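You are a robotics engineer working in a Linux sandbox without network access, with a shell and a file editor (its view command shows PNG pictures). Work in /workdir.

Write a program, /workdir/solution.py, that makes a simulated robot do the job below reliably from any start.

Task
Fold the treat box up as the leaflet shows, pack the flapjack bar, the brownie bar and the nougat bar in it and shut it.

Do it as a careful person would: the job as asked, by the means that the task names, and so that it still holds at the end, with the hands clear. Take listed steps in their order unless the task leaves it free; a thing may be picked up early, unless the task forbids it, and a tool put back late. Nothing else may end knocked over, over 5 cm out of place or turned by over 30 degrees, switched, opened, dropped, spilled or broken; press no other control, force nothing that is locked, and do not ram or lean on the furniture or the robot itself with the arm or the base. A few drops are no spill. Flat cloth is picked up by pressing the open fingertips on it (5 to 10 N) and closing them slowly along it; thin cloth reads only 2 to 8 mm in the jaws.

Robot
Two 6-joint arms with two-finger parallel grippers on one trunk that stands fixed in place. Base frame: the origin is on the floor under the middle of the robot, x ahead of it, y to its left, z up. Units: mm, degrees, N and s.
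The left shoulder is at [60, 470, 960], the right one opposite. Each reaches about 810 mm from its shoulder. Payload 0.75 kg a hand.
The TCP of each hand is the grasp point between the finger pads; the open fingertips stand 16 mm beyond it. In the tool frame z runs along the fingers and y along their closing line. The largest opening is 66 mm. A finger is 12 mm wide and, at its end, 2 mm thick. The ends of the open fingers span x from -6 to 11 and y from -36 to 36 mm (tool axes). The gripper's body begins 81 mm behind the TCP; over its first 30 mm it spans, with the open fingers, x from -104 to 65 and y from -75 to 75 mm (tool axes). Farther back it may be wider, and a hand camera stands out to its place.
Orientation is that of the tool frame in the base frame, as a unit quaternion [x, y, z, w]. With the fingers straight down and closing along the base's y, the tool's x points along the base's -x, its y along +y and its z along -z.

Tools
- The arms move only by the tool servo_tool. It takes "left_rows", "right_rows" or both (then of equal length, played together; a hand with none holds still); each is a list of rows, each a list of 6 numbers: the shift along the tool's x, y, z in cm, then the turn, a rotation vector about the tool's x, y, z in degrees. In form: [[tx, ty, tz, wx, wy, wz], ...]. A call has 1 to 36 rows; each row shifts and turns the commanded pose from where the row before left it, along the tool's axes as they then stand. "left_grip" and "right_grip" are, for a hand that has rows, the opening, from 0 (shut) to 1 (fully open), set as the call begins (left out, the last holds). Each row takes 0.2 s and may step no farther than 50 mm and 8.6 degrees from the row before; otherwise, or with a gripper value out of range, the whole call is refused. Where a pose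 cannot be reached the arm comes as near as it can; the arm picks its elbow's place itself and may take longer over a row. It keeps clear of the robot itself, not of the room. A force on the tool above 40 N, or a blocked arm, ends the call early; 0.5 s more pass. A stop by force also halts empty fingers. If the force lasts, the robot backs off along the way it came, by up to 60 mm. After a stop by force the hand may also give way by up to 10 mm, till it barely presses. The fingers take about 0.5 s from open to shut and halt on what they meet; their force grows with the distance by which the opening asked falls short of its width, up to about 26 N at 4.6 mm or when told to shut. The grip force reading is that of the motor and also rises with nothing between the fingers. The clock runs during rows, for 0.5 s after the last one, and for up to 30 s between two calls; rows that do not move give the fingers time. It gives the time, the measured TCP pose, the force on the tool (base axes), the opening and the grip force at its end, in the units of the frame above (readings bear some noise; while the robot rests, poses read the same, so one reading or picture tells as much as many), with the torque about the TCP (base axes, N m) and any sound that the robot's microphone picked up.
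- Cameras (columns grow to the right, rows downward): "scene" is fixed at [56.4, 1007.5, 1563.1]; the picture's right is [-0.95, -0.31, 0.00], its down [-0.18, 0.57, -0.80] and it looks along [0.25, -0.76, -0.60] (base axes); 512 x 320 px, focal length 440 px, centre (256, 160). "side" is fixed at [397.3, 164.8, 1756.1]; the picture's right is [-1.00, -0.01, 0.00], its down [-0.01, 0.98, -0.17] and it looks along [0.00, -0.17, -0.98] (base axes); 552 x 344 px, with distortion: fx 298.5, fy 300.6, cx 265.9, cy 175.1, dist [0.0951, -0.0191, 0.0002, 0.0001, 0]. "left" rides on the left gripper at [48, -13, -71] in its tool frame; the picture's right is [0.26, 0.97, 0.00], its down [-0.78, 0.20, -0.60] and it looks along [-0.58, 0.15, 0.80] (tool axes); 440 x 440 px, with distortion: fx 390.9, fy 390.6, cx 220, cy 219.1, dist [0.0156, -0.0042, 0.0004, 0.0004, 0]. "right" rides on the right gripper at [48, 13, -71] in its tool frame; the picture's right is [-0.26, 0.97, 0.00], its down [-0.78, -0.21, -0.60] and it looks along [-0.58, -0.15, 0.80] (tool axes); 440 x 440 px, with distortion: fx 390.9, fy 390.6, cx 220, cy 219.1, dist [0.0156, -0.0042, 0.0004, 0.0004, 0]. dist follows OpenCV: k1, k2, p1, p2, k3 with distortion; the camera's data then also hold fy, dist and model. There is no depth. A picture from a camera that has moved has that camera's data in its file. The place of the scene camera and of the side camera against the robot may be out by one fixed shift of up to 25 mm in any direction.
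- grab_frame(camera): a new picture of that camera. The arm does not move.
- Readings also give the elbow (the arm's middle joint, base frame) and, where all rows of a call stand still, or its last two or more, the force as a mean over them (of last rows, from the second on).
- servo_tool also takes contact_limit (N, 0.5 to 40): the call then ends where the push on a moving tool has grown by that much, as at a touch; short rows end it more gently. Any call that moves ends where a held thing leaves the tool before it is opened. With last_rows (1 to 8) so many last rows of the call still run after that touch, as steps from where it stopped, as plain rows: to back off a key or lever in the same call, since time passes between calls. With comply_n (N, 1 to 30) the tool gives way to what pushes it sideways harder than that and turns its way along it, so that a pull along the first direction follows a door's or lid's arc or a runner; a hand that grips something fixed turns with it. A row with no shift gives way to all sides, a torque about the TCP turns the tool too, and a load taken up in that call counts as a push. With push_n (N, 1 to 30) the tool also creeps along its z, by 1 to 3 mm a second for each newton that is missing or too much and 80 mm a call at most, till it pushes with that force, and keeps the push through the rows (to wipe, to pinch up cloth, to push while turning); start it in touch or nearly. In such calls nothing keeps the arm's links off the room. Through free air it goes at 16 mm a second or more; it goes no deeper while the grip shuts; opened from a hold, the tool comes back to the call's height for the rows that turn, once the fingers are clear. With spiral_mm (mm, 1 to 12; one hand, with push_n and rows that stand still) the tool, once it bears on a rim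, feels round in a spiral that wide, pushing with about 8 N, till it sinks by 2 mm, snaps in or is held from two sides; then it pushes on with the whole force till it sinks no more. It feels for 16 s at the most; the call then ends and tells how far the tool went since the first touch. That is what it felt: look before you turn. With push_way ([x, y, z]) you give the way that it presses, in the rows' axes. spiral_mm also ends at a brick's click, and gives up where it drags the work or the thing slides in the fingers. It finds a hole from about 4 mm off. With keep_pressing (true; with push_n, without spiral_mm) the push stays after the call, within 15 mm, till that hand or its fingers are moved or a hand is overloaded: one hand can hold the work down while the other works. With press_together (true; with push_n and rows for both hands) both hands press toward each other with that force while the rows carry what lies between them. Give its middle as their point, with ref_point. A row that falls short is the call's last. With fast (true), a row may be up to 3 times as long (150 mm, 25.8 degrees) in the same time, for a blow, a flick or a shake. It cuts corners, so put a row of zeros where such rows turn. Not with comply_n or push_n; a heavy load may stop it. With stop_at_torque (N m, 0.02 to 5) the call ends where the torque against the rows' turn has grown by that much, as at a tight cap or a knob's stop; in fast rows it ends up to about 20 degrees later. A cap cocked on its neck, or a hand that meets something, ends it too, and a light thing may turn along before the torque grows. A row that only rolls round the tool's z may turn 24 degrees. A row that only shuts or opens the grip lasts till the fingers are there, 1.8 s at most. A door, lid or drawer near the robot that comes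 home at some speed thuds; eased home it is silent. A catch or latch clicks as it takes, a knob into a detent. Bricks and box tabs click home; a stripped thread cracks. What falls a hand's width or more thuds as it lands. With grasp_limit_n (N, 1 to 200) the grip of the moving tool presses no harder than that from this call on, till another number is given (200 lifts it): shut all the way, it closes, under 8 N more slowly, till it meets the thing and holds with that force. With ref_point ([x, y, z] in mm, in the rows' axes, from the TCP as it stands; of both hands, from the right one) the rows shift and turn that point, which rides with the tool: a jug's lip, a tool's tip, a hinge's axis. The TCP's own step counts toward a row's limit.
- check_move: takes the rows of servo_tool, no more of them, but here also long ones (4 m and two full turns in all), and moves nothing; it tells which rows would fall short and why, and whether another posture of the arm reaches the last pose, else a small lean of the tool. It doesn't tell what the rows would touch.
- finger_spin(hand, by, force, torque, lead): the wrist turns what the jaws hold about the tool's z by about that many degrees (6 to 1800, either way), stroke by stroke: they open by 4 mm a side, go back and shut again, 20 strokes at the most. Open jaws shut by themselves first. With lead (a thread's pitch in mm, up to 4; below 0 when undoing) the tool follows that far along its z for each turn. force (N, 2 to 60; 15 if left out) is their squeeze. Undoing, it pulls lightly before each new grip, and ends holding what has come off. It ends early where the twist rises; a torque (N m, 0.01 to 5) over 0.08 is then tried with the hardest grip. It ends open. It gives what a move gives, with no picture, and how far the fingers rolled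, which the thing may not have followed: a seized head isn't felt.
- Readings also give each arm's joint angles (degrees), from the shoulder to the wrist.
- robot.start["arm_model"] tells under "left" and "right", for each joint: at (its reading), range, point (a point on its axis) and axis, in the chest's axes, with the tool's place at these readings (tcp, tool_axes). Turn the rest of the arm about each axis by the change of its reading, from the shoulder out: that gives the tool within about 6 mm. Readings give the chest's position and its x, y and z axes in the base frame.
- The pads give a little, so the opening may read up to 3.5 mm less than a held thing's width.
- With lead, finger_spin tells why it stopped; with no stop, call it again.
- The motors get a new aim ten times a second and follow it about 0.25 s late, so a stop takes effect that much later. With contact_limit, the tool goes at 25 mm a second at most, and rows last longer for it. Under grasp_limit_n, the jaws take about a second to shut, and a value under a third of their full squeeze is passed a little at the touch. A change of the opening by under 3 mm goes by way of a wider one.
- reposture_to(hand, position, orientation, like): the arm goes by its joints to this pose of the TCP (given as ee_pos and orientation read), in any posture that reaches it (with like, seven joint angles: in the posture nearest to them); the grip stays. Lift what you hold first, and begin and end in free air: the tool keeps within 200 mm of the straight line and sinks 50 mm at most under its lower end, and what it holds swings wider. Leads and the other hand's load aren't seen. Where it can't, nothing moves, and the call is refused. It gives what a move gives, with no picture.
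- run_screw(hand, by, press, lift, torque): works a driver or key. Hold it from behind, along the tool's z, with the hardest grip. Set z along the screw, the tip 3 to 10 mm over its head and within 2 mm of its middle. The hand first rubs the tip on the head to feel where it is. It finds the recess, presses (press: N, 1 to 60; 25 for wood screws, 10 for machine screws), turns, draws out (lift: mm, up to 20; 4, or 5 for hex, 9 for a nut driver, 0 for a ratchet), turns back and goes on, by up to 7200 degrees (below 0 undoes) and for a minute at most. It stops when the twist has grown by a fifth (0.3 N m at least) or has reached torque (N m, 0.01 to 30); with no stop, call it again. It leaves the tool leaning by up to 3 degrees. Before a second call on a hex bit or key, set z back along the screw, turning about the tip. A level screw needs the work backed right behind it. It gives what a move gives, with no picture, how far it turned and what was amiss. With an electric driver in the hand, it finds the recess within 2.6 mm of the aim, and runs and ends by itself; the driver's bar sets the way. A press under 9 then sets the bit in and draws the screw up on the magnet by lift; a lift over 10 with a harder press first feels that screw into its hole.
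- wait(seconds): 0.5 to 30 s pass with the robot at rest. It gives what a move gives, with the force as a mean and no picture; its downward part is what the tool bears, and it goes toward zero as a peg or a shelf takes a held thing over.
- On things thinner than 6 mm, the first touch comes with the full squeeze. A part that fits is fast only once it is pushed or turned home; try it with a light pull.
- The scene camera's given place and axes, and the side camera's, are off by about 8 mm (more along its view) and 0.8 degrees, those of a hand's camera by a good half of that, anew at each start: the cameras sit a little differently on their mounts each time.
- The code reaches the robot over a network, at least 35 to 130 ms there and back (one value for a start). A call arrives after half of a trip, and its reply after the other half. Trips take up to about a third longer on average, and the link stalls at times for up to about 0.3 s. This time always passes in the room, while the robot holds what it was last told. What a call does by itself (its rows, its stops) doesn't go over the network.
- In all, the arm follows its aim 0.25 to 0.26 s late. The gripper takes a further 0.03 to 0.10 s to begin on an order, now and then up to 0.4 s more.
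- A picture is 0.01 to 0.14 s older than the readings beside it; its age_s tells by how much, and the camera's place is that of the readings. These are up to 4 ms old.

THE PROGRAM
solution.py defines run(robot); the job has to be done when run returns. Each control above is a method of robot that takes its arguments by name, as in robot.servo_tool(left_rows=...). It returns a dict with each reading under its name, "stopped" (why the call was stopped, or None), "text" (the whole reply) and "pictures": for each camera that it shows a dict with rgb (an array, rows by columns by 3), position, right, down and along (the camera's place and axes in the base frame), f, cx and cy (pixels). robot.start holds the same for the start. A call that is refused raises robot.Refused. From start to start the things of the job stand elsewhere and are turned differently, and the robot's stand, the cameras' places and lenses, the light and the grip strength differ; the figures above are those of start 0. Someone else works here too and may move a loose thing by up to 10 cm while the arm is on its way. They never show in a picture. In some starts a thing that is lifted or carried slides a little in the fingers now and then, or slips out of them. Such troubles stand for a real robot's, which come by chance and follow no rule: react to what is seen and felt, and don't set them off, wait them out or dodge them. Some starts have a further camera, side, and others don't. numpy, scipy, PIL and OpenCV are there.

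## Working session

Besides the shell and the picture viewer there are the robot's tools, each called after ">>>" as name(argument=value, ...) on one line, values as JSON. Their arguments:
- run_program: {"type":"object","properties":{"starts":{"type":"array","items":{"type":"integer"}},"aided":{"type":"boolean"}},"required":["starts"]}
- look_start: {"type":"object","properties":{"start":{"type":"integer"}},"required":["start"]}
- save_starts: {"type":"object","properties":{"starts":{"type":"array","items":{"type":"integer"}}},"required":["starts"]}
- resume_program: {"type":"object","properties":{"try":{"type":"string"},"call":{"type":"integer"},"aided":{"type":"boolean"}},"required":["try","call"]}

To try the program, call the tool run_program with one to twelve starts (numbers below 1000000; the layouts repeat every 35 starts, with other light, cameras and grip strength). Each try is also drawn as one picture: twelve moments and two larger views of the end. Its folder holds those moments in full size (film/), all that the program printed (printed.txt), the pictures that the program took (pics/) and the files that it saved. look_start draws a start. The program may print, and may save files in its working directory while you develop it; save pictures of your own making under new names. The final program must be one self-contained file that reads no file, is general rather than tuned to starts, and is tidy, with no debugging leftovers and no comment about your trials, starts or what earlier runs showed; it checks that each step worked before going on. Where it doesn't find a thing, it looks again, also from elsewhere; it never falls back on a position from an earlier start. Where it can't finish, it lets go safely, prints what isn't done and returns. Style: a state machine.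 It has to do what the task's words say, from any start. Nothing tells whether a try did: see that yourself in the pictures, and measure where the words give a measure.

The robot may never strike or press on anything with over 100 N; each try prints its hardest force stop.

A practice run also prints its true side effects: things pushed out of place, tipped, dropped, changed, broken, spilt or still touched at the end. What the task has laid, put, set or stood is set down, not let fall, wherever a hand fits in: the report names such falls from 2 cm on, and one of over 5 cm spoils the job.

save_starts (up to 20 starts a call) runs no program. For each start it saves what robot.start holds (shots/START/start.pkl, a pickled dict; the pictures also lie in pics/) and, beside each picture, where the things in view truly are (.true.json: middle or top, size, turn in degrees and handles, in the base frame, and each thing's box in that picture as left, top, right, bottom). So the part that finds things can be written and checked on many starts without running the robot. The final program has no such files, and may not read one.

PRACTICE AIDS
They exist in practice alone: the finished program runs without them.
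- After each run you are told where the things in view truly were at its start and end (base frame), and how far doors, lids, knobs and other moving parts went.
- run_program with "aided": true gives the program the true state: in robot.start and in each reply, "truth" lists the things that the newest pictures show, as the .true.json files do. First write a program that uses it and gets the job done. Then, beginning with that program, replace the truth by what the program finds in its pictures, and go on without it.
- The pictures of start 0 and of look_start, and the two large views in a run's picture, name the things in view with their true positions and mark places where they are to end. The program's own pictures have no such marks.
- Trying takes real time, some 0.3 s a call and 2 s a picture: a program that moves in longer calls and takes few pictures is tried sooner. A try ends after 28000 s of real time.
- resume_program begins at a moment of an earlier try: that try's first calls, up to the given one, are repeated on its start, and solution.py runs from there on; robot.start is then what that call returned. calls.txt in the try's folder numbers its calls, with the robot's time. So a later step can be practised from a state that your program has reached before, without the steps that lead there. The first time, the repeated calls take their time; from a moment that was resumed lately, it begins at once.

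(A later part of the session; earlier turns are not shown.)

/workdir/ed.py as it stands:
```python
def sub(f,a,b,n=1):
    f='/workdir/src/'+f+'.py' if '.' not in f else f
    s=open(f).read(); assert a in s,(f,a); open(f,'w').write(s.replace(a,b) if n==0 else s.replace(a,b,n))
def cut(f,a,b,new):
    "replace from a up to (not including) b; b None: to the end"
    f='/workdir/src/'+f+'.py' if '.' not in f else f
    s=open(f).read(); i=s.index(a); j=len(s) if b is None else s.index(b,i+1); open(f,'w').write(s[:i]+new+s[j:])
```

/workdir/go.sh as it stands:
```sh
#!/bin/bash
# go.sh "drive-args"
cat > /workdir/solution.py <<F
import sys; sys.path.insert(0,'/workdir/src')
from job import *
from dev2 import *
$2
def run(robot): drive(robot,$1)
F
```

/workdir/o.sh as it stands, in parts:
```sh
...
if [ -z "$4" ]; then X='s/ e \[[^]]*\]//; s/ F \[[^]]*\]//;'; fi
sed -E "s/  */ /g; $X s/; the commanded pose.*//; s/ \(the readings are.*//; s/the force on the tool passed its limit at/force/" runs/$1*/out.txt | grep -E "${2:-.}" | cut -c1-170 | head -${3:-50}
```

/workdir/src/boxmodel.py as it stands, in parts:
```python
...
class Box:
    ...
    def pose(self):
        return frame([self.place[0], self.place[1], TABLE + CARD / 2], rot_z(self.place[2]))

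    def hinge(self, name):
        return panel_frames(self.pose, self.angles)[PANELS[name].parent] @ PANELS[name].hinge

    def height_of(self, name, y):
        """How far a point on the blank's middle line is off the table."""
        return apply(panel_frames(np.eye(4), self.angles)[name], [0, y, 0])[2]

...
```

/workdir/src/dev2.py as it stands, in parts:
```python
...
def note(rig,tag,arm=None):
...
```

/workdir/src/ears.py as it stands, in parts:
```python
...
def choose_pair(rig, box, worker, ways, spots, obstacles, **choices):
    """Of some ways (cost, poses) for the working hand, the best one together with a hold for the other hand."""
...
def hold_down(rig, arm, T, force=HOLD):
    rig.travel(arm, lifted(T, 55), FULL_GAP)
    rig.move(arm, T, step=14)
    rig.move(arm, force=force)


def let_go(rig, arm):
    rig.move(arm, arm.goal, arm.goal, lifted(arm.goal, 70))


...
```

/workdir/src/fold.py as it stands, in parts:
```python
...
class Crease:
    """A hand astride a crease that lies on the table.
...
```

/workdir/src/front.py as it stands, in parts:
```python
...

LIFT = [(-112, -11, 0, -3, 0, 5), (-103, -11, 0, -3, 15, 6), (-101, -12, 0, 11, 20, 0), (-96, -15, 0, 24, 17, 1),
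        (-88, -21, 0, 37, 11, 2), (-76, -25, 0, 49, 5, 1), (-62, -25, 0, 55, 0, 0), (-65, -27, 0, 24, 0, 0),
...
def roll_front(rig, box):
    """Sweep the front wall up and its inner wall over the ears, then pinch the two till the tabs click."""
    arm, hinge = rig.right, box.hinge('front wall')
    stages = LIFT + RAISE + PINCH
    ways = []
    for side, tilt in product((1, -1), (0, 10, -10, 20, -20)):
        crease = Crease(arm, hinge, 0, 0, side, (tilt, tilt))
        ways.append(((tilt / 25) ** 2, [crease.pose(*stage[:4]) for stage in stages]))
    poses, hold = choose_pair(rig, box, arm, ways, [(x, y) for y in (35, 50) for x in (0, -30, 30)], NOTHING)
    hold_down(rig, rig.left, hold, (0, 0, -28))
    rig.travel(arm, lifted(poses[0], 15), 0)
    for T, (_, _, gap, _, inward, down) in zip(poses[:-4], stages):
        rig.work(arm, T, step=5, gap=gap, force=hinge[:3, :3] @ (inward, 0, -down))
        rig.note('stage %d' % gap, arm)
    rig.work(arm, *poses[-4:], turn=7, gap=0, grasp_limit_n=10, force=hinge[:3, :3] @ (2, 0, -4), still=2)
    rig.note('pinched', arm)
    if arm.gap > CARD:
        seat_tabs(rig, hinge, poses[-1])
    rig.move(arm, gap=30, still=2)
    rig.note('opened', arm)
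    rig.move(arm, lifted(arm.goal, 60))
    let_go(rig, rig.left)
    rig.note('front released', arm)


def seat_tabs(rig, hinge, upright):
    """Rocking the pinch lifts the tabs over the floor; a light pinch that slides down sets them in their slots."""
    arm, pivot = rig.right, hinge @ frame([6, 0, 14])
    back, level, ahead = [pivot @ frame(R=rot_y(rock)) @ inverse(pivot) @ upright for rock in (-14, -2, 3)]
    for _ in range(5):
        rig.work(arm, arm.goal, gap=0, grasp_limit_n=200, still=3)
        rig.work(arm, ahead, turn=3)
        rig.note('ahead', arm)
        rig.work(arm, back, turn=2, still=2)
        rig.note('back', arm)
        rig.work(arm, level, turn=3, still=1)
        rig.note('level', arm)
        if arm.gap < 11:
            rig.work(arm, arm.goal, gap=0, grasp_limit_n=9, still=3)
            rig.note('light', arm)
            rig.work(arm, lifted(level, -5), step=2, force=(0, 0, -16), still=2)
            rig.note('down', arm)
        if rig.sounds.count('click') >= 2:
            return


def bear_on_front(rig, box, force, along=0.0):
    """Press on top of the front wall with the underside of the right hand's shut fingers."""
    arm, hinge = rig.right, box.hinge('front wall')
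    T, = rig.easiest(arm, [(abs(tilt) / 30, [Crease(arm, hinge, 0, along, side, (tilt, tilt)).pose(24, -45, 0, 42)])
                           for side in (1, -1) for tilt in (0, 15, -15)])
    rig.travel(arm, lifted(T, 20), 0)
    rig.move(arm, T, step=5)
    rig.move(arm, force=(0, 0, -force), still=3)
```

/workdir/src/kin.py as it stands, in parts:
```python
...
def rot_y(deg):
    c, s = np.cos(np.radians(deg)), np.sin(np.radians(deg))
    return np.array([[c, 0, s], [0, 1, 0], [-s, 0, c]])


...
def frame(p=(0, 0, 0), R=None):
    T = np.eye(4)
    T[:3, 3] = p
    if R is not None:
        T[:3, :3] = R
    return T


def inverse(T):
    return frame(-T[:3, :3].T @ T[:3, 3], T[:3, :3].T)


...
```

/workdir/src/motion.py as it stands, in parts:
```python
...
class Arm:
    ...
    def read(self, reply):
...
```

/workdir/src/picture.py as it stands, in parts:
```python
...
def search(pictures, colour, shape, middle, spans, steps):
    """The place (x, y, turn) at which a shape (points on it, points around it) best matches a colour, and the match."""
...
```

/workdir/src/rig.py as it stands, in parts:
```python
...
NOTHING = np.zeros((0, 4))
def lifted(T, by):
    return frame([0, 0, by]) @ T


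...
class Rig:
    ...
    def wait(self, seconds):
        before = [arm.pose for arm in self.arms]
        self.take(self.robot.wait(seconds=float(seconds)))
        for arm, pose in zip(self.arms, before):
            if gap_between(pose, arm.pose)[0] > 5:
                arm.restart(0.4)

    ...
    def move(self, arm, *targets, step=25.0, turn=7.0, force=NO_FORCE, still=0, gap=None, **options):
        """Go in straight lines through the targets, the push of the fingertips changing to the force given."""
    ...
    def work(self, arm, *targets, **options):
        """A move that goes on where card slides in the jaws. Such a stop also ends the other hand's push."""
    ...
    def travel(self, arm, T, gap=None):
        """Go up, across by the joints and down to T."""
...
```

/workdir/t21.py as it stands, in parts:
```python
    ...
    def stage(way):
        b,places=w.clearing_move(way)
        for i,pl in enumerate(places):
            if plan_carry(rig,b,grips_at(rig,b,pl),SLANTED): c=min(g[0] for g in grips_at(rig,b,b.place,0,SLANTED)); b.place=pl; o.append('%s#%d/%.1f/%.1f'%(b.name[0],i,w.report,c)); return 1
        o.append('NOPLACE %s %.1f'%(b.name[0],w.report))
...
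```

View /workdir/runs/062_start11/pics/940_scene.png

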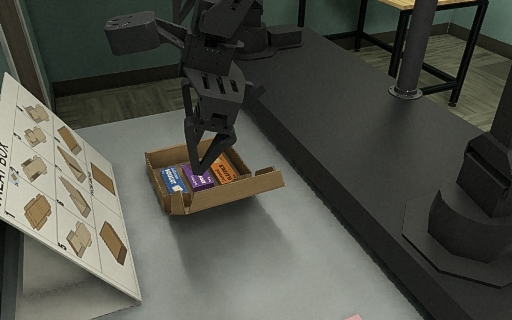

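```bash
cd /workdir && for s in 11 21 34; do sed -n "/== lid flap/,/pack_bars/p" runs/062_start$s/out.txt | grep -E "==|held|LOOK|raised|back|!!" | sed -E 's/  */ /g; s/; the commanded pose.*//; s/ \(the readings are.*//; s/ e \[[^]]*\]//; s/ F \[[^]]*\]//; s/ LW=[0-9]+ / /; s/ RW=[0-9]+ / /' | cut -c1-130; echo; done
```

```text
715 == lid flap left 0 -1 (0, 0) [384, 36] 2 flap=1
727 held g 48.4/10 [384, 35] 2 flap=52
735 LOOK [384 19 1] [-0.1 -1.3 0.1] LW=102/110 flap=27/25 0.86
735 == lid flap left 0 -1 (0, 0) [385, 25] 2 flap=27
746 held g 38.2/0 [386, 24] 2 flap=92
754 LOOK [387 15 1] [-0.5 -0.9 0.1] LW=102/110 flap=52/52 0.84
## 754 fold_back t=1563 real 1373
770 LOOK [400 29 0] [-0.3 -0.5 -0.1] LF=90/83 T=87/62 I=93/77 LW=102/110 0.81
## 770 fold_back t=1602 real 1402
778 flap held g 2.0/26 [401, 34] 1 lid=-0 flap=51
780 raised g 2.0/26 [401, 34] 1 B=70 lid=11 flap=39
784 back released g 66.0/0 [400, 33] 1 B=28 flap=45
790 LOOK [399 27 0] [-0.1 -0.7 0. ] LF=90/84 T=87/64 I=93/77 B=28/23 lid=-1/6 LW=102/110 flap=45/52 0.78
796 LOOK [398 27 0] [-0.6 -1.1 -0.1] T=87/62 I=93/76 B=28/23 lid=-1/6 LW=102/110 flap=45/52 0.80
## 796 fold_back t=1677 real 1454
803 back up g 0.0/20 [400, 33] 1 B=90 lid=12
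805 back left g 0.0/20 [399, 32] 1 B=40 flap=45
812 LOOK [398 26 0] [-0.7 -1. 0. ] T=86/64 I=93/78 B=40/34 lid=0/8 LW=102/110 flap=45/53 0.78
## 812 fold_back t=1732 real 1493

661 == lid flap left 0 -1 (0, 0) [387, 22] 1 flap=1
672 held g 49.3/12 [387, 22] 1 flap=53
680 LOOK [390 18 1] [-0.3 0.8 -0.1] T=84/55 flap=28/27 0.87
680 == lid flap left 0 -1 (0, 0) [388, 10] 1 flap=28
691 held g 37.1/0 [389, 10] 1 flap=92
699 LOOK [392 14 1] [-0.2 -0.4 -0. ] T=84/54 flap=52/52 0.89
## 699 fold_back t=1430 real 1181
707 flap held g 2.2/25 [390, 7] 1 lid=-0 flap=52
709 raised g 2.2/25 [390, 8] 1 B=70 lid=11 flap=39
713 back released g 65.9/0 [390, 7] 1 B=28 flap=46
719 LOOK [393 14 1] [ 1. -0.7 -0.2] T=84/55 I=95/81 B=28/24 lid=-1/5 flap=46/53 0.66
725 LOOK [392 14 1] [-0.3 -0.5 -0. ] T=84/53 I=95/79 B=28/24 lid=-1/5 flap=46/53 0.83
## 725 fold_back t=1506 real 1237
732 back up g 0.0/20 [390, 8] 1 B=90 lid=12
734 back left g 0.0/20 [390, 7] 1 B=40 flap=46
741 LOOK [392 14 1] [ 1.1 -0.4 -0. ] T=84/54 I=95/80 B=40/31 lid=0/9 flap=46/53 0.60
747 LOOK [391 13 1] [-0.4 -0.9 -0. ] T=84/53 I=95/80 B=40/36 lid=0/5 flap=46/52 0.80
## 747 fold_back t=1579 real 1292

780 == lid flap left 0 -1 (0, 0) [398, 27] 0 flap=1
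791 held g 48.4/10 [398, 27] 0 flap=52
799 LOOK [393 15 0] [ 0.5 -0.2 0.1] flap=26/25 0.89
799 == lid flap left 0 -1 (0, 0) [398, 17] 0 flap=26
810 held g 34.3/0 [398, 16] 0 flap=99
818 LOOK [395 12 0] [ 0.5 -0.1 0.2] flap=56/56 0.89
## 818 fold_back t=1636 real 1363
834 LOOK [397 31 0] [ 0.3 -0.5 -0. ] T=90/82 I=90/75 0.85
## 834 fold_back t=1674 real 1390
842 flap held g 2.0/32 [403, 33] 0 lid=-0 flap=57
844 raised g 2.0/33 [403, 33] 0 B=70 lid=12 flap=43
848 back released g 65.9/0 [403, 33] 0 B=28 flap=49
854 LOOK [397 33 0] [0.1 1.1 0. ] T=90/82 I=90/75 B=28/26 lid=-1/0 0.73
860 LOOK [397 32 0] [0.5 0. 0. ] T=90/82 I=90/75 B=28/24 lid=-1/4 0.86
## 860 fold_back t=1750 real 1439
867 back up g 0.0/25 [402, 33] 0 B=90 lid=12
869 back left g 0.0/26 [401, 31] 0 B=40 flap=49
876 LOOK [397 30 0] [ 0.8 -0.2 -0. ] T=90/82 I=90/75 B=40/34 lid=0/4 0.83
## 876 fold_back t=1803 real 1477
```

```bash
cd /workdir && for s in 10:391 21:418 11:451; do sed -n "/^## ${s#*:} close_front/,/LOOK/p" runs/062_start${s%:*}/out.txt | sed -E 's/  */ /g; s/; the commanded pose.*//; s/ \(the readings are.*//; s/ L=[0-9]+ R=[0-9]+ LF=[0-9]+ RF=[0-9]+//; s/\[[0-9]+, [0-9]+\] -?[0-9]+//' | cut -c1-130 | tail -n +15 | head -32; grep "^## ${s#*:} close_front" -A1 runs/062_start${s%:*}/out.txt | tail -1 | cut -c1-200; done
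```

```text
410 stage 54 e [2.2 0.9 2. ] g 54.2/0 F [-5 -8 4]  F=81 T=56 I=9
411 stage 54 e [3.2 0.3 2.1] g 54.2/0 F [ -5 -11 6]  F=92 T=55 I=14
412 stage 54 e [3. 1.1 3.1] g 54.8/1 F [-5 -8 10]  F=91 T=55 I=35
413 pinched e [-3.7 7.2 0.3] g 20.6/9 F [-6 -7 4]  F=89 T=91 I=70
415 ahead e [-3.8 4.2 0.9] g 14.2/19 F [ -8 -10 3]  F=90 T=73 I=98
416 back e [-3.1 3.9 1. ] g 13.0/33 F [ 6 12 -3]  F=90 T=64 I=110
417 level e [-3.5 1.4 -0.2] g 8.4/32 F [-7 -9 3]  F=90 T=73 I=107
418 light e [-3.4 1.2 -0.2] g 8.7/12 F [ -8 -10 3]  F=90 T=74 I=107
419 down e [-3.7 1.2 -5.5] g 9.0/10 F [ 0 0 11]  F=90 T=75 I=106
421 ahead e [-3.3 0.6 -7.9] g 8.4/33 F [ -8 -10 -6]  tilt1 F=90 T=76 I=105
422 back e [-5.8 1.2 -8.4] g 13.9/33 F [ 10 16 -10]  F=90 T=71 I=108
423 level e [-7.2 -3.4 -8.6] g 8.1/33 F [-10 -15 -1]  F=90 T=74 I=106
424 light e [-6.8 -3.1 -8.7] g 8.7/12 F [-5 -6 0]  F=90 T=74 I=106
425 down e [-5.1 -2.8 -8.8] g 9.0/9 F [-2 -2 13]  F=90 T=75 I=106
427 ahead e [ -5. -3.4 -10.9] g 8.4/33 F [-10 -13 -5]  tilt1 F=90 T=74 I=106
428 back e [ -5.3 -0.7 -11.6] g 13.9/33 F [ 11 17 -11]  F=90 T=70 I=109
429 level e [ -6.7 -4.6 -11.3] g 8.1/33 F [-11 -13 -3]  F=90 T=72 I=108
430 light e [ -6.2 -4.5 -11.2] g 8.7/12 F [-6 -8 -2]  F=90 T=72 I=108
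431 down e [-5.6 -4.2 -8.5] g 8.7/9 F [-4 -6 13]  F=90 T=73 I=107
433 ahead e [ -5.4 -4.7 -11.4] g 8.4/33 F [-10 -15 -5]  tilt1 F=90 T=73 I=107
434 back e [ -5.6 -1.8 -11.2] g 13.6/32 F [ 10 17 -11]  F=90 T=68 I=107
435 level e [ -6.8 -5.4 -10.9] g 8.1/33 F [-10 -13 -4]  F=90 T=71 I=109
436 light e [ -6.4 -5.3 -10.9] g 8.7/12 F [-10 -12 -3]  F=90 T=71 I=109
437 down e [-6. -4.7 -8.7] g 9.0/8 F [ 0 -1 14]  F=90 T=72 I=108
439 ahead e [ -5.6 -5.4 -11.9] g 8.4/34 F [-10 -15 -3]  tilt1 F=90 T=72 I=108
440 back e [ -5.4 -2.3 -11.1] g 13.9/33 F [ 9 16 -10]  F=90 T=66 I=108
441 level e [ -6.5 -5.4 -11.2] g 8.1/33 F [-10 -14 -2]  F=90 T=70 I=110
442 light e [ -6.1 -5.2 -11.1] g 8.7/12 F [ -9 -12 -3]  F=90 T=70 I=110
443 down e [-5. -4.9 -8.8] g 9.0/8 F [-2 -3 14]  F=90 T=71 I=109
444 opened e [-0.4 -1.8 -5.5] g 29.9/0 F [-5 -7 0]  F=90 T=70 I=109
446 front released e [ 0.3 0.6 -1.6] g 29.9/0 F [ 1 1 -4]  F=52 T=46 I=64
451 LOOK [393 58 0] [-0.5 0.9 -0. ] L=82/83 R=82/83 F=52/52 T=46/43 I=64/65 0.92
397 stage 0 e [-3.9 -2.3 -0.7] g 0.0/25 F [-6 -6 14] [394, 59] 0 L=82 R=82 LF=84 RF=87 F=0 T=0 I=-0
437 stage 54 e [2.8 0.5 1.4] g 53.6/0 F [-4 -7 4]  F=79 T=57 I=12
438 stage 54 e [-0.4 2.9 0.6] g 53.6/0 F [-5 -9 4]  F=91 T=60 I=13
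439 stage 54 e [-0.8 3.4 0.7] g 54.4/1 F [-5 -7 8]  F=91 T=73 I=18
440 pinched e [-2.1 8.5 2.4] g 21.2/9 F [1 0 6]  F=90 T=98 I=59
442 ahead e [-1.7 7.8 2.7] g 20.2/22 F [ -6 -10 1]  F=89 T=97 I=62
443 back e [-2.6 4.5 6.5] g 14.8/19 F [4 9 2]  F=89 T=79 I=89
444 level e [-2. 4.6 5.3] g 14.4/18 F [ -9 -12 5]  F=89 T=79 I=89
446 ahead e [-1.3 4.8 5.7] g 14.8/19 F [ -8 -11 4]  F=89 T=78 I=90
447 back e [-2.4 3.8 5.8] g 12.6/25 F [4 8 4]  F=90 T=70 I=109
448 level e [-1.6 2.6 4.3] g 9.0/24 F [ -7 -11 6]  F=90 T=70 I=109
449 light e [-1.6 2.4 4.3] g 9.4/11 F [ -8 -11 6]  F=90 T=70 I=109
450 down e [-1.2 2.2 -2.6] g 10.1/9 F [ 0 0 13]  F=90 T=70 I=109
452 ahead e [-1.5 1.7 -7.1] g 8.3/25 F [ -7 -12 -5]  tilt1 F=90 T=72 I=108
453 back e [-4.1 2.4 -6.4] g 14.0/25 F [ 9 17 -9]  F=89 T=69 I=106
454 level e [-4.3 -1.5 -6.6] g 8.3/25 F [-10 -13 -2]  F=90 T=72 I=108
455 light e [-4.2 -1.6 -6.7] g 8.6/11 F [-10 -13 -3]  F=90 T=72 I=108
456 down e [-3.3 -1.9 -5.4] g 9.4/10 F [ 1 2 13]  F=90 T=79 I=101
 !! 458 ['heard: click, click']
458 ahead e [-2.9 -1.4 -9.6] g 8.3/26 F [ -9 -13 -6]  tilt1 F=90 T=80 I=100
459 back e [-5.2 -0.2 -9.3] g 13.7/25 F [ 11 18 -11]  F=89 T=79 I=100
460 level e [-5.2 -3.1 -7.9] g 8.3/25 F [-10 -13 -4]  F=90 T=79 I=101
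461 light e [-5.1 -2.7 -8. ] g 8.6/10 F [-10 -15 -2]  F=90 T=79 I=101
462 down e [-3.9 -3.2 -8.3] g 9.4/9 F [-4 -7 12]  F=90 T=79 I=101
463 opened e [-2.2 -5.3 -9.6] g 30.2/0 F [ 1 0 -2]  F=90 T=79 I=100
465 front released e [ 0.2 -0. -3.4] g 30.2/0 F [ 2 2 -4]  F=90 T=79 I=100
470 LOOK [396 74 1] [ 0.7 0.6 -0.1] L=89/90 R=89/90 F=90/89 T=79/64 I=100/83 0.77
424 stage 0 e [-3.7 -3.4  0.1] g 0.0/19 F [ -8 -10  15] [395, 65] 2 L=85 R=85 LF=93 RF=88 F=0 T=0 I=-0
470 stage 54 e [ 2.7 -0.2 2.7] g 54.3/0 F [-6 -7 3]  F=76 T=64 I=7
471 stage 54 e [ 0.8 -0. 0.9] g 54.3/0 F [-5 -9 5]  F=91 T=64 I=8
472 stage 54 e [0.8 1.4 0.9] g 54.9/1 F [-4 -7 7]  F=91 T=80 I=11
473 pinched e [-1.4 8.6 3.8] g 21.4/6 F [-2 -5 4]  F=90 T=97 I=59
475 ahead e [-1.2 7.1 4.3] g 20.2/24 F [-7 -8 1]  F=89 T=96 I=63
476 back e [-1.2 4.7 7.7] g 14.6/21 F [6 8 1]  F=89 T=78 I=90
477 level e [-1.1 4.5 6.7] g 14.3/20 F [-8 -9 6]  F=89 T=78 I=90
479 ahead e [-1.2 4.2 7. ] g 14.6/21 F [ -8 -10 5]  F=89 T=77 I=91
480 back e [-0.4 4. 7.5] g 12.5/26 F [ 6 10 2]  F=90 T=70 I=109
481 level e [-0.8 2. 5.5] g 9.0/26 F [ -8 -11 6]  F=90 T=70 I=109
482 light e [-0.7 2.2 5.7] g 9.5/9 F [ -8 -10 6]  F=90 T=70 I=109
483 down e [-2.1 2.4 -4.9] g 10.1/6 F [-2 -1 9]  F=90 T=70 I=109
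485 ahead e [-3.1 0.5 -7.4] g 8.3/26 F [ -8 -10 -6]  tilt1 F=90 T=75 I=105
486 back e [-6.4 0.9 -8.7] g 14.0/26 F [ 10 18 -10]  F=90 T=73 I=106
487 level e [-7.1 -3.4 -8.6] g 8.5/26 F [-10 -12 -4]  F=90 T=75 I=105
488 light e [-6.8 -3.2 -8.7] g 8.8/10 F [-6 -7 -1]  F=90 T=75 I=105
489 down e [-5.9 -3.1 -8.3] g 8.8/9 F [-4 -5 12]  F=90 T=78 I=103
491 ahead e [ -5.5 -3.5 -10.2] g 8.5/26 F [-11 -14 -6]  tilt1 F=90 T=77 I=103
492 back e [ -5.8 -0.5 -10.4] g 13.7/25 F [ 10 17 -12]  F=90 T=74 I=105
493 level e [-6.7 -4.1 -9.6] g 8.3/26 F [-11 -14 -3]  F=90 T=76 I=105
494 light e [-6.3 -3.9 -9.5] g 8.8/9 F [-10 -14 -3]  F=90 T=76 I=105
495 down e [-5.2 -3.9 -7.8] g 9.0/10 F [-5 -6 11]  F=90 T=78 I=103
497 ahead e [-5.2 -4.2 -9.4] g 8.5/26 F [-11 -15 -5]  tilt1 F=90 T=78 I=103
498 back e [ -5.1 -1.5 -10. ] g 13.8/26 F [ 8 16 -14]  F=90 T=75 I=104
499 level e [-6.7 -5.1 -9.7] g 8.3/26 F [-10 -14 -4]  F=90 T=76 I=104
500 light e [-6.2 -4.9 -9.4] g 8.8/9 F [-11 -14 -4]  F=90 T=76 I=104
501 down e [-4.8 -4.4 -7.4] g 9.0/9 F [-5 -6 12]  F=90 T=78 I=102
502 opened e [-1.2 -2.6 -6.1] g 29.9/0 F [-4 -7 0]  F=90 T=78 I=101
504 front released e [ 0.7 -1. 0.6] g 29.9/0 F [ 1 1 -4]  F=90 T=78 I=101
509 LOOK [389 67 -1] [-0.2 1. -0.3] L=89/89 R=89/89 LF=90/84 F=90/89 T=78/72 I=101/74 0.87
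457 stage 0 e [-3.6 -2.3  0.3] g 0.0/20 F [-2 -4 13] [392, 73] 0 L=82 R=85 LF=84 RF=87 F=0 T=0 I=-0
```

```bash
cd /workdir && cp -r src tmp/src_062 && cat > e1.py <<'E'
from ed import *
cut('front','LIFT = [','RAISE =','''PRISE = [(-44, -4, 66, 1.6, 0, 6), (-35, -4, 66, 1.6, 14, 6), (-35, -4, 66, 15, 17, 0), (-31, -4, 66, 27, 15, 2),
         (-26, -4, 66, 38, 13, 4), (-16, -4, 66, 49, 9, 6), (-6, -4, 66, 55, 6, 7)]
SCOOP = [(-112, -38, 0, 4, 0, 0), (-90, -38, 0, 8, 0, 0), (-75, -35, 0, 16, 0, 0), (-65, -32, 0, 24, 2, -1),
         (-53, -30, 0, 29, 4, -2), (-45, -33, 0, 40, 4, -2), (-34, -36, 0, 49, 4, -1)]
''')
cut('front','    stages = LIFT','def seat_tabs','''    prise = PRISE if box.height_of('inner wall', -187) < 16 else []
    stages = prise + SCOOP + RAISE + PINCH
    ways = []
    for side, tilt in product((1, -1), (0, 10, -10, 20, -20)):
        crease = Crease(arm, hinge, 0, 0, side, (tilt, tilt))
        ways.append(((tilt / 25) ** 2, [crease.pose(*stage[:4]) for stage in stages]))
    poses, hold = choose_pair(rig, box, arm, ways, [(x, y) for y in (35, 50) for x in (0, -30, 30)], NOTHING)
    hold_down(rig, rig.left, hold, (0, 0, -28))
    rig.travel(arm, lifted(poses[0], 15), stages[0][2])
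    for i, (T, (_, _, gap, _, inward, down)) in enumerate(zip(poses[:-4], stages)):
        if prise and i == len(prise):
            rig.wait(SET_TIME)
            rig.work(arm, frame(hinge[:3, :3] @ (-24, 0, 7)) @ arm.goal, step=6)
            rig.move(arm, lifted(T, 40), gap=0)
            rig.note('prised', arm)
        rig.work(arm, T, step=5, gap=gap, force=hinge[:3, :3] @ (inward, 0, -down))
        rig.note('stage %d' % gap, arm)
    rig.work(arm, *poses[-4:], turn=7, gap=0, grasp_limit_n=10, force=hinge[:3, :3] @ (2, 0, -4), still=2)
    rig.note('pinched', arm)
    seat_tabs(rig, hinge, poses[-1])
    rig.move(arm, gap=30, still=2)
    rig.note('opened', arm)
    rig.move(arm, lifted(arm.goal, 60))
    rig.note('up', arm)
    bear_on_front(rig, box, 22)
    rig.note('borne', arm)
    let_go(rig, arm)
    let_go(rig, rig.left)
    rig.note('front released', arm)


''')
cut('front','    back, level, ahead =','def bear_on','''    rocked = {rock: pivot @ frame(R=rot_y(rock)) @ inverse(pivot) @ upright for rock in range(-20, 21)}
    for _ in range(5):
        rig.work(arm, arm.goal, gap=0, grasp_limit_n=200, still=3)
        rig.work(arm, rocked[3], turn=3)
        rig.note('ahead', arm)
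        if arm.gap < 11:
            break
        rig.work(arm, rocked[-14], turn=2, still=2)
        rig.note('back', arm)
    for a in (6, 9, 12):
        rig.work(arm, rocked[a], turn=2, still=1, force=(0, 0, -12))
        rig.note('rock %d' % a, arm)
    rig.work(arm, rocked[3], turn=2, still=1, force=(0, 0, -12))
    rig.note('rock 3', arm)


''')
E
python3 e1.py; cat >> src/dev2.py <<'E'
def which(robot,*cases):
    "pick the checkpoint whose clock matches"
    import re
    def t(c): return int(re.search(r'## %d \w+ t=(\d+)'%c[1],open('/workdir/runs/%s/out.txt'%c[0]).read()).group(1))
    return min(cases,key=lambda c:abs(t(c)+.5-robot.start['clock']))
E
./go.sh "resume=which(robot,('062_start5',411),('062_start10',391)),until=('fold_lid_edges',),prep=prep" "
def prep(j): j.tries['the front wall']=5"; grep -h "## 411\|## 391" runs/062_start{5,10}/out.txt
```

```text
## 411 square_sides t=973 real 808
## 411 close_front t=973 real 808
## 391 square_sides t=886 real 713
## 391 close_front t=886 real 713
```

>>> resume_program(try="062_start5", call=411, aided=true)

```text
start 5: the program ran to its end; ended at 1078 s after 51 calls; force stops 1, the hardest at 42 N; side effects: none; picture: runs/063_start5/film.png
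truly, at the start (base frame, mm): treat box middle [397.0, 81.0, 741.0], turned 25.0 degrees; flapjack bar middle [319.0, -250.0, 750.0], turned -113.0 degrees; treat box inside top [397.0, 82.0, 743.0], turned 25.0 degrees; brownie bar middle [427.0, -321.0, 750.0], turned 6.0 degrees; nougat bar middle [548.0, -175.0, 749.0], turned -38.0 degrees; treat box left side middle [289.0, 29.0, 741.0], turned to 0.0 degrees (shut 90.0, open 0.0); treat box left front ear middle [337.0, -73.0, 741.0], turned to -0.0 degrees (shut 90.0, open 0.0); treat box left back ear middle [241.0, 128.0, 741.0], turned to 0.0 degrees (shut 90.0, open 0.0); treat box front wall middle [445.0, -19.0, 741.0], turned to -0.0 degrees (shut 90.0, open 0.0); treat box wall top middle [457.0, -44.0, 741.0], turned to -0.0 degrees (shut 90.0, open 0.0); treat box back wall middle [350.0, 181.0, 741.0], turned to -0.0 degrees (shut 90.0, open 0.0); treat box inner wall middle [468.0, -68.0, 741.0], turned to -0.0 degrees (shut 90.0, open 0.0); treat box left lid wing middle [203.0, 231.0, 741.0], turned to 0.0 degrees (shut 90.0, open 0.0); treat box right side middle [506.0, 133.0, 741.0], turned to 0.0 degrees (shut 90.0, open 0.0); treat box right front ear middle [555.0, 31.0, 741.0], turned to -0.0 degrees (shut 90.0, open 0.0); treat box lid middle [304.0, 276.0, 741.0], turned to -0.0 degrees (shut 90.0, open 0.0)
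truly, at the end (base frame, mm): treat box middle [388.0, 63.0, 741.0], turned 0.0 degrees; flapjack bar middle [319.0, -250.0, 750.0], turned -113.0 degrees; treat box inside top [388.0, 65.0, 743.0], turned 0.0 degrees; brownie bar middle [427.0, -321.0, 750.0], turned 6.0 degrees; nougat bar middle [548.0, -175.0, 749.0], turned -38.0 degrees; thumb screw middle [465.0, 465.0, 763.0], turned 90.0 degrees; thumb screw middle [525.0, 465.0, 763.0], turned 90.0 degrees; treat box right lid wing middle [499.0, 283.0, 742.0], turned to 0.3 degrees (shut 90.0, open 0.0); treat box lid flap middle [389.0, 381.0, 742.0], turned to 0.3 degrees (shut 90.0, open 0.0); treat box lid middle [388.0, 280.0, 742.0], turned to -0.1 degrees (shut 90.0, open 0.0); parts pad middle [465.0, 540.0, 750.0], turned -90.0 degrees; camera cover middle [493.0, 570.0, 755.0], turned -90.0 degrees; face plate middle [390.0, 570.0, 761.0], turned -90.0 degrees; treat box right back ear middle [458.0, 147.0, 766.0], turned to 89.4 degrees (shut 90.0, open 0.0); treat box back wall middle [388.0, 174.0, 742.0], turned to 0.0 degrees (shut 90.0, open 0.0); treat box left lid wing middle [278.0, 283.0, 742.0], turned to 0.2 degrees (shut 90.0, open 0.0)
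truly, parts that move: treat box left side turns from 90 (shut) to 0 (open) degrees: 0 at the start, 0 to 141.9 on the way, 88.9 at the end; treat box left front ear turns from 90 (shut) to 0 (open) degrees: -0 at the start, -17.4 to 144.2 on the way, 89.6 at the end; treat box left back ear turns from 90 (shut) to 0 (open) degrees: 0 at the start, -17.4 to 160.1 on the way, 94.7 at the end; treat box front wall turns from 90 (shut) to 0 (open) degrees: -0 at the start, -0.1 to 91.3 on the way, 89.4 at the end; treat box wall top turns from 90 (shut) to 0 (open) degrees: -0 at the start, -0 to 97.3 on the way, 82.3 at the end; treat box back wall turns from 90 (shut) to 0 (open) degrees: -0 at the start, -0.2 to 0.4 on the way, 0 at the end; treat box inner wall turns from 90 (shut) to 0 (open) degrees: -0 at the start, -0 to 108.5 on the way, 96.8 at the end; treat box left lid wing turns from 90 (shut) to 0 (open) degrees: 0 at the start, 0 to 0.3 on the way, 0.2 at the end
Giving up on the front wall. Not done: close front, fold lid edges, fold back, pack bars, shut box.
```

>>> resume_program(try="062_start10", call=391, aided=true)

```text
start 10: the program ran to its end; ended at 995 s after 51 calls; force stops 0; side effects: none; picture: runs/064_start10/film.png
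truly, at the start (base frame, mm): treat box middle [430.0, 15.0, 741.0], turned -11.0 degrees; flapjack bar middle [433.0, -239.0, 750.0], turned -38.0 degrees; treat box inside top [431.0, 17.0, 743.0], turned -11.0 degrees; brownie bar middle [566.0, -161.0, 752.0], turned -169.0 degrees; nougat bar middle [668.0, -121.0, 749.0], turned -77.0 degrees; treat box inner wall middle [398.0, -147.0, 741.0], turned to -0.0 degrees (shut 90.0, open 0.0); treat box wall top middle [404.0, -121.0, 741.0], turned to -0.0 degrees (shut 90.0, open 0.0); treat box left back ear middle [333.0, 146.0, 741.0], turned to 0.0 degrees (shut 90.0, open 0.0); treat box left side middle [312.0, 38.0, 741.0], turned to 0.0 degrees (shut 90.0, open 0.0); treat box front wall middle [409.0, -94.0, 741.0], turned to -0.0 degrees (shut 90.0, open 0.0); treat box back wall middle [452.0, 124.0, 741.0], turned to -0.0 degrees (shut 90.0, open 0.0); treat box right front ear middle [527.0, -119.0, 741.0], turned to -0.0 degrees (shut 90.0, open 0.0); treat box left front ear middle [290.0, -72.0, 741.0], turned to -0.0 degrees (shut 90.0, open 0.0); treat box left lid wing middle [364.0, 252.0, 741.0], turned to 0.0 degrees (shut 90.0, open 0.0); treat box lid middle [472.0, 227.0, 741.0], turned to 0.0 degrees (shut 90.0, open 0.0); treat box right back ear middle [570.0, 100.0, 741.0], turned to 0.0 degrees (shut 90.0, open 0.0)
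truly, at the end (base frame, mm): treat box middle [399.0, 65.0, 741.0], turned 1.0 degrees; flapjack bar middle [433.0, -239.0, 750.0], turned -38.0 degrees; treat box inside top [399.0, 66.0, 743.0], turned 1.0 degrees; brownie bar middle [566.0, -210.0, 750.0], turned -149.0 degrees; nougat bar middle [668.0, -121.0, 749.0], turned -77.0 degrees; thumb screw middle [515.0, 515.0, 763.0], turned 90.0 degrees; treat box right lid wing middle [506.0, 286.0, 742.0], turned to 0.2 degrees (shut 90.0, open 0.0); treat box lid flap middle [394.0, 382.0, 742.0], turned to 0.3 degrees (shut 90.0, open 0.0); thumb screw middle [575.0, 515.0, 763.0], turned 90.0 degrees; treat box lid middle [395.0, 281.0, 742.0], turned to -0.0 degrees (shut 90.0, open 0.0); treat box right back ear middle [467.0, 150.0, 766.0], turned to 88.7 degrees (shut 90.0, open 0.0); parts pad middle [515.0, 590.0, 750.0], turned -90.0 degrees; face plate middle [440.0, 620.0, 761.0], turned -90.0 degrees; treat box back wall middle [397.0, 175.0, 742.0], turned to 0.0 degrees (shut 90.0, open 0.0); treat box left lid wing middle [285.0, 282.0, 742.0], turned to 0.1 degrees (shut 90.0, open 0.0); camera cover middle [543.0, 620.0, 755.0], turned -90.0 degrees
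truly, parts that move: treat box inner wall turns from 90 (shut) to 0 (open) degrees: -0 at the start, -0.1 to 106.5 on the way, 91.9 at the end; treat box wall top turns from 90 (shut) to 0 (open) degrees: -0 at the start, -0 to 97.7 on the way, 87.2 at the end; treat box left back ear turns from 90 (shut) to 0 (open) degrees: 0 at the start, -11.9 to 150.6 on the way, 87.8 at the end; treat box left side turns from 90 (shut) to 0 (open) degrees: 0 at the start, 0 to 140.2 on the way, 89.1 at the end; treat box front wall turns from 90 (shut) to 0 (open) degrees: -0 at the start, -0.1 to 90.6 on the way, 89.4 at the end; treat box back wall turns from 90 (shut) to 0 (open) degrees: -0 at the start, -0.1 to 0.4 on the way, 0 at the end; treat box right front ear turns from 90 (shut) to 0 (open) degrees: -0 at the start, -12.3 to 149.9 on the way, 89.6 at the end; treat box left front ear turns from 90 (shut) to 0 (open) degrees: -0 at the start, -11.9 to 144.6 on the way, 89.6 at the end
Giving up on the front wall. Not done: close front, fold lid edges, fold back, pack bars, shut box.
```

```bash
cd /workdir && cat > f.sh <<'E'
#!/bin/bash
# front log
sed -E 's/  */ /g; s/; the commanded pose.*//; s/ \(the readings are.*//; s/ LF=[0-9]+//; s/ RF=[0-9]+//; s/ L=[0-9]+ / /; s/\[[0-9]+, -?[0-9]+\] -?[0-9]+//' runs/$1*/out.txt | grep -E "${2:-.}" | cut -c1-130 | head -${3:-50}
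E
chmod +x f.sh; ./f.sh 063; ./f.sh 064
```

```text
## 411 close_front t=973 real 0
417 stage 66 e [-3.9 -1.8 -0.6] g 66.0/1 F [-2 -3 12]  R=83 F=0 T=0 I=-0
418 stage 66 e [-3.3 0.2 -0.4] g 66.0/1 F [ -8 -20 10]  R=83 F=0 T=0 I=-0
419 stage 66 e [-3.1 1.1 -4. ] g 66.0/1 F [ -3 -15 -4]  R=83 F=4 T=3 I=2
420 stage 66 e [-2.6 0.4 -3.4] g 66.0/1 F [ -1 -13 -3]  R=83 F=4 T=9 I=8
421 stage 66 e [-2.6 -0.2 -3.6] g 66.0/1 F [ -2 -13 -2]  R=83 F=7 T=14 I=13
422 stage 66 e [-2.5 -4.4 -6. ] g 66.0/1 F [ -7 -18 6]  R=83 F=9 T=21 I=14
423 stage 66 e [-2.3 -3.6 -6.6] g 66.0/1 F [ -8 -13 4]  R=83 F=5 T=42 I=14
426 prised e [ 0.5 -0.5 -0.7] g 0.0/26 F [1 0 2]  R=83 F=-0 T=22 I=0
427 stage 0 e [-0.5 -0.6 -0.1] g 0.0/26 F [-4 -3 3]  R=83 F=-0 T=22 I=0
428 stage 0 e [ 1.5 -5.7 -3.1] g 0.0/25 F [-7 -8 5]  R=83 F=-0 T=20 I=0
429 stage 0 e [ 5.9 -15.4 -2.6] g 0.0/25 F [ -3 -13 3]  R=83 F=-0 T=28 I=3
430 stage 0 e [ 9. -4.9 6.1] g 0.0/25 F [ 0 -7 1]  R=83 F=-0 T=52 I=11
431 stage 0 e [ 6.3 -1.2 4.3] g 0.0/26 F [-3 -7 4]  R=83 F=2 T=68 I=10
432 stage 0 e [ 4. -1.6 1.7] g 0.0/26 F [ 6 2 -6]  R=83 F=15 T=67 I=9
433 stage 0 e [ 2.6 -1.8 0.4] g 0.0/25 F [ 2 -3 -4]  R=83 F=24 T=71 I=9
434 stage 54 e [2.1 1.7 3.7] g 54.1/0 F [ 1 -2 6]  R=83 F=43 T=72 I=8
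435 stage 54 e [ 2.1 -0. 1.2] g 53.9/0 F [-5 -8 4]  R=83 F=56 T=74 I=8
436 stage 54 e [1.7 0.7 1.4] g 54.1/0 F [-5 -7 2]  R=83 F=77 T=65 I=6
437 stage 54 e [ 1.5 -0.5 0.7] g 53.9/0 F [-5 -9 5]  R=84 F=91 T=62 I=9
438 stage 54 e [1.8 1.1 3.1] g 54.3/0 F [ -6 -10 10]  R=84 F=91 T=62 I=28
439 pinched e [-2.3 9.1 3.1] g 24.2/4 F [-4 -4 4]  R=90 F=89 T=97 I=57
441 ahead e [-2.5 7. 2.6] g 19.6/33 F [-7 -8 1]  R=89 F=89 T=92 I=69
442 back e [-2.3 4. 4.8] g 12.8/33 F [ 7 10 1]  R=88 F=90 T=66 I=108
444 ahead e [-2.4 2.1 2.5] g 8.6/27 F [ -8 -11 4]  R=88 F=90 T=74 I=106
445 rock 6 e [-2.4 1.8 2.2] g 9.0/29 F [ -6 -10 15]  R=89 F=90 T=78 I=102
 !! 446 ['heard: click, click']
446 rock 9 e [-2.1 1.3 2. ] g 9.9/32 F [-10 -14 15]  R=89 F=90 T=80 I=100
447 rock 12 e [-2.1 0.5 1.5] g 11.2/34 F [ -8 -14 13]  R=89 F=91 T=81 I=100
448 rock 3 e [-2.3 1.8 0.9] g 8.6/28 F [5 7 8]  R=89 F=90 T=81 I=100
449 opened e [-1.9 0.1 0. ] g 29.7/0 F [-1 -2 -2]  R=89 F=90 T=80 I=99
450 up e [-1.1 1.8 -2.9] g 29.7/0 F [ 0 1 -4]  R=89 F=90 T=80 I=99
453 borne e [ 0.7 2.7 -0.2] g 0.0/25 F [ 0 1 18]  R=89 F=90 T=82 I=97
455 front released e [-0.2 0.3 0.1] g 0.0/26 F [ 0 1 -5]  R=89 F=89 T=82 I=97
460 LOOK [390 63 0] [-0.3 -0.2 0.1] L=89/89 R=89/90 LB=95/109 F=89/89 T=82/-9 I=97/14 0.83
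## 460 close_front t=1068 real 97
460 GIVEUP the front wall  R=89 F=89 T=82 I=97
## END 462 done real 103 cpu 2
## 391 close_front t=887 real 0
397 stage 66 e [-4.9 -3. -1.2] g 66.1/0 F [-6 -6 12]  R=82 F=0 T=0 I=-0
398 stage 66 e [-3.3 0.6 -0.9] g 66.1/1 F [ -6 -18 10]  R=82 F=0 T=0 I=-0
399 stage 66 e [-2.1 2.5 -2.8] g 66.1/0 F [ 1 -13 -4]  R=82 F=4 T=4 I=3
400 stage 66 e [-1.8 1.1 -4.1] g 66.1/0 F [ -2 -14 -4]  R=82 F=5 T=9 I=8
401 stage 66 e [-1.7 0.4 -4.3] g 66.1/0 F [ -1 -13 -2]  R=82 F=8 T=13 I=12
402 stage 66 e [-1.5 -4.3 -6.4] g 66.1/0 F [ -8 -18 5]  R=82 F=11 T=17 I=14
403 stage 66 e [-0.4 -4.3 -6.3] g 66.1/0 F [ -6 -13 4]  R=82 F=9 T=35 I=14
406 prised e [ 1. -1.3 -1.2] g 0.0/25 F [0 1 2]  R=82 F=0 T=17 I=-0
407 stage 0 e [ 2.2 -1.8 -0.7] g 0.0/24 F [-4 -3 4]  R=82 F=0 T=17 I=-0
408 stage 0 e [ 1.8 -6.5 -3.4] g 0.0/25 F [-8 -9 4]  R=82 F=-0 T=16 I=-0
409 stage 0 e [ 5.8 -19.3 -7.6] g 0.0/25 F [ -6 -14 0]  R=82 F=-0 T=20 I=1
410 stage 0 e [ 10.7 -11.1 6.1] g 0.0/25 F [ -3 -13 4]  R=82 F=-0 T=41 I=12
411 stage 0 e [6.8 0.5 4.8] g 0.0/24 F [-4 -9 4]  R=82 F=2 T=68 I=10
412 stage 0 e [ 4.1 -1.2 1.2] g 0.0/25 F [ 7 2 -4]  R=82 F=14 T=65 I=9
413 stage 0 e [ 3.5 -1.7 0.2] g 0.0/25 F [ 1 -4 -3]  R=82 F=24 T=68 I=9
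414 stage 54 e [2.2 1.7 2.6] g 54.5/0 F [ 2 -1 5]  R=82 F=38 T=74 I=9
415 stage 54 e [ 2.1 -0.8 0.4] g 54.2/0 F [-3 -7 4]  R=82 F=51 T=78 I=9
416 stage 54 e [1.4 0.3 1.4] g 54.2/0 F [-4 -7 4]  R=82 F=72 T=70 I=7
417 stage 54 e [-1.5 3. 0.8] g 54.2/0 F [-4 -8 3]  R=83 F=90 T=66 I=7
418 stage 54 e [-1.2 3.8 2. ] g 54.8/2 F [-2 -3 7]  R=87 F=90 T=79 I=11
419 pinched e [-2.4 10.6 2.6] g 23.2/3 F [-3 -2 3]  R=92 F=90 T=98 I=57
421 ahead e [-2.8 8.9 3. ] g 20.0/33 F [-6 -6 2]  R=91 F=89 T=95 I=64
422 back e [-2.4 5.7 5.6] g 12.5/33 F [ 6 12 0]  R=88 F=90 T=69 I=106
424 ahead e [-2.5 3.4 3.3] g 8.4/27 F [ -8 -11 4]  R=88 F=90 T=75 I=106
425 rock 6 e [-2.5 3. 2.9] g 9.0/29 F [ -6 -10 14]  R=89 F=90 T=78 I=103
 !! 426 ['heard: click, click']
426 rock 9 e [-2.1 2.7 2.4] g 9.6/32 F [-5 -8 15]  R=89 F=90 T=80 I=101
427 rock 12 e [-2.3 1.9 2.2] g 11.0/32 F [-10 -14 15]  R=89 F=91 T=80 I=101
428 rock 3 e [-2.4 3.4 1.5] g 8.7/28 F [6 8 6]  R=89 F=90 T=80 I=101
429 opened e [-1.6 0.6 2. ] g 29.6/0 F [ 4 5 -2]  R=89 F=90 T=79 I=100
430 up e [-0.5 0.4 -1.9] g 29.6/0 F [ 0 1 -4]  R=89 F=90 T=79 I=100
433 borne e [ 1.9 2.9 -0.2] g 0.0/25 F [ 0 0 20]  R=89 F=90 T=86 I=93
435 front released e [-0.6 1.1 -1.6] g 0.0/26 F [ 1 1 -4]  R=89 F=89 T=87 I=92
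440 LOOK [401 64 0] [ 0. 0. -0.] L=89/89 R=89/90 F=89/89 T=87/80 I=92/24 0.87
## 440 close_front t=985 real 98
440 GIVEUP the front wall  R=89 F=89 T=87 I=92
## END 442 done real 103 cpu 1
```

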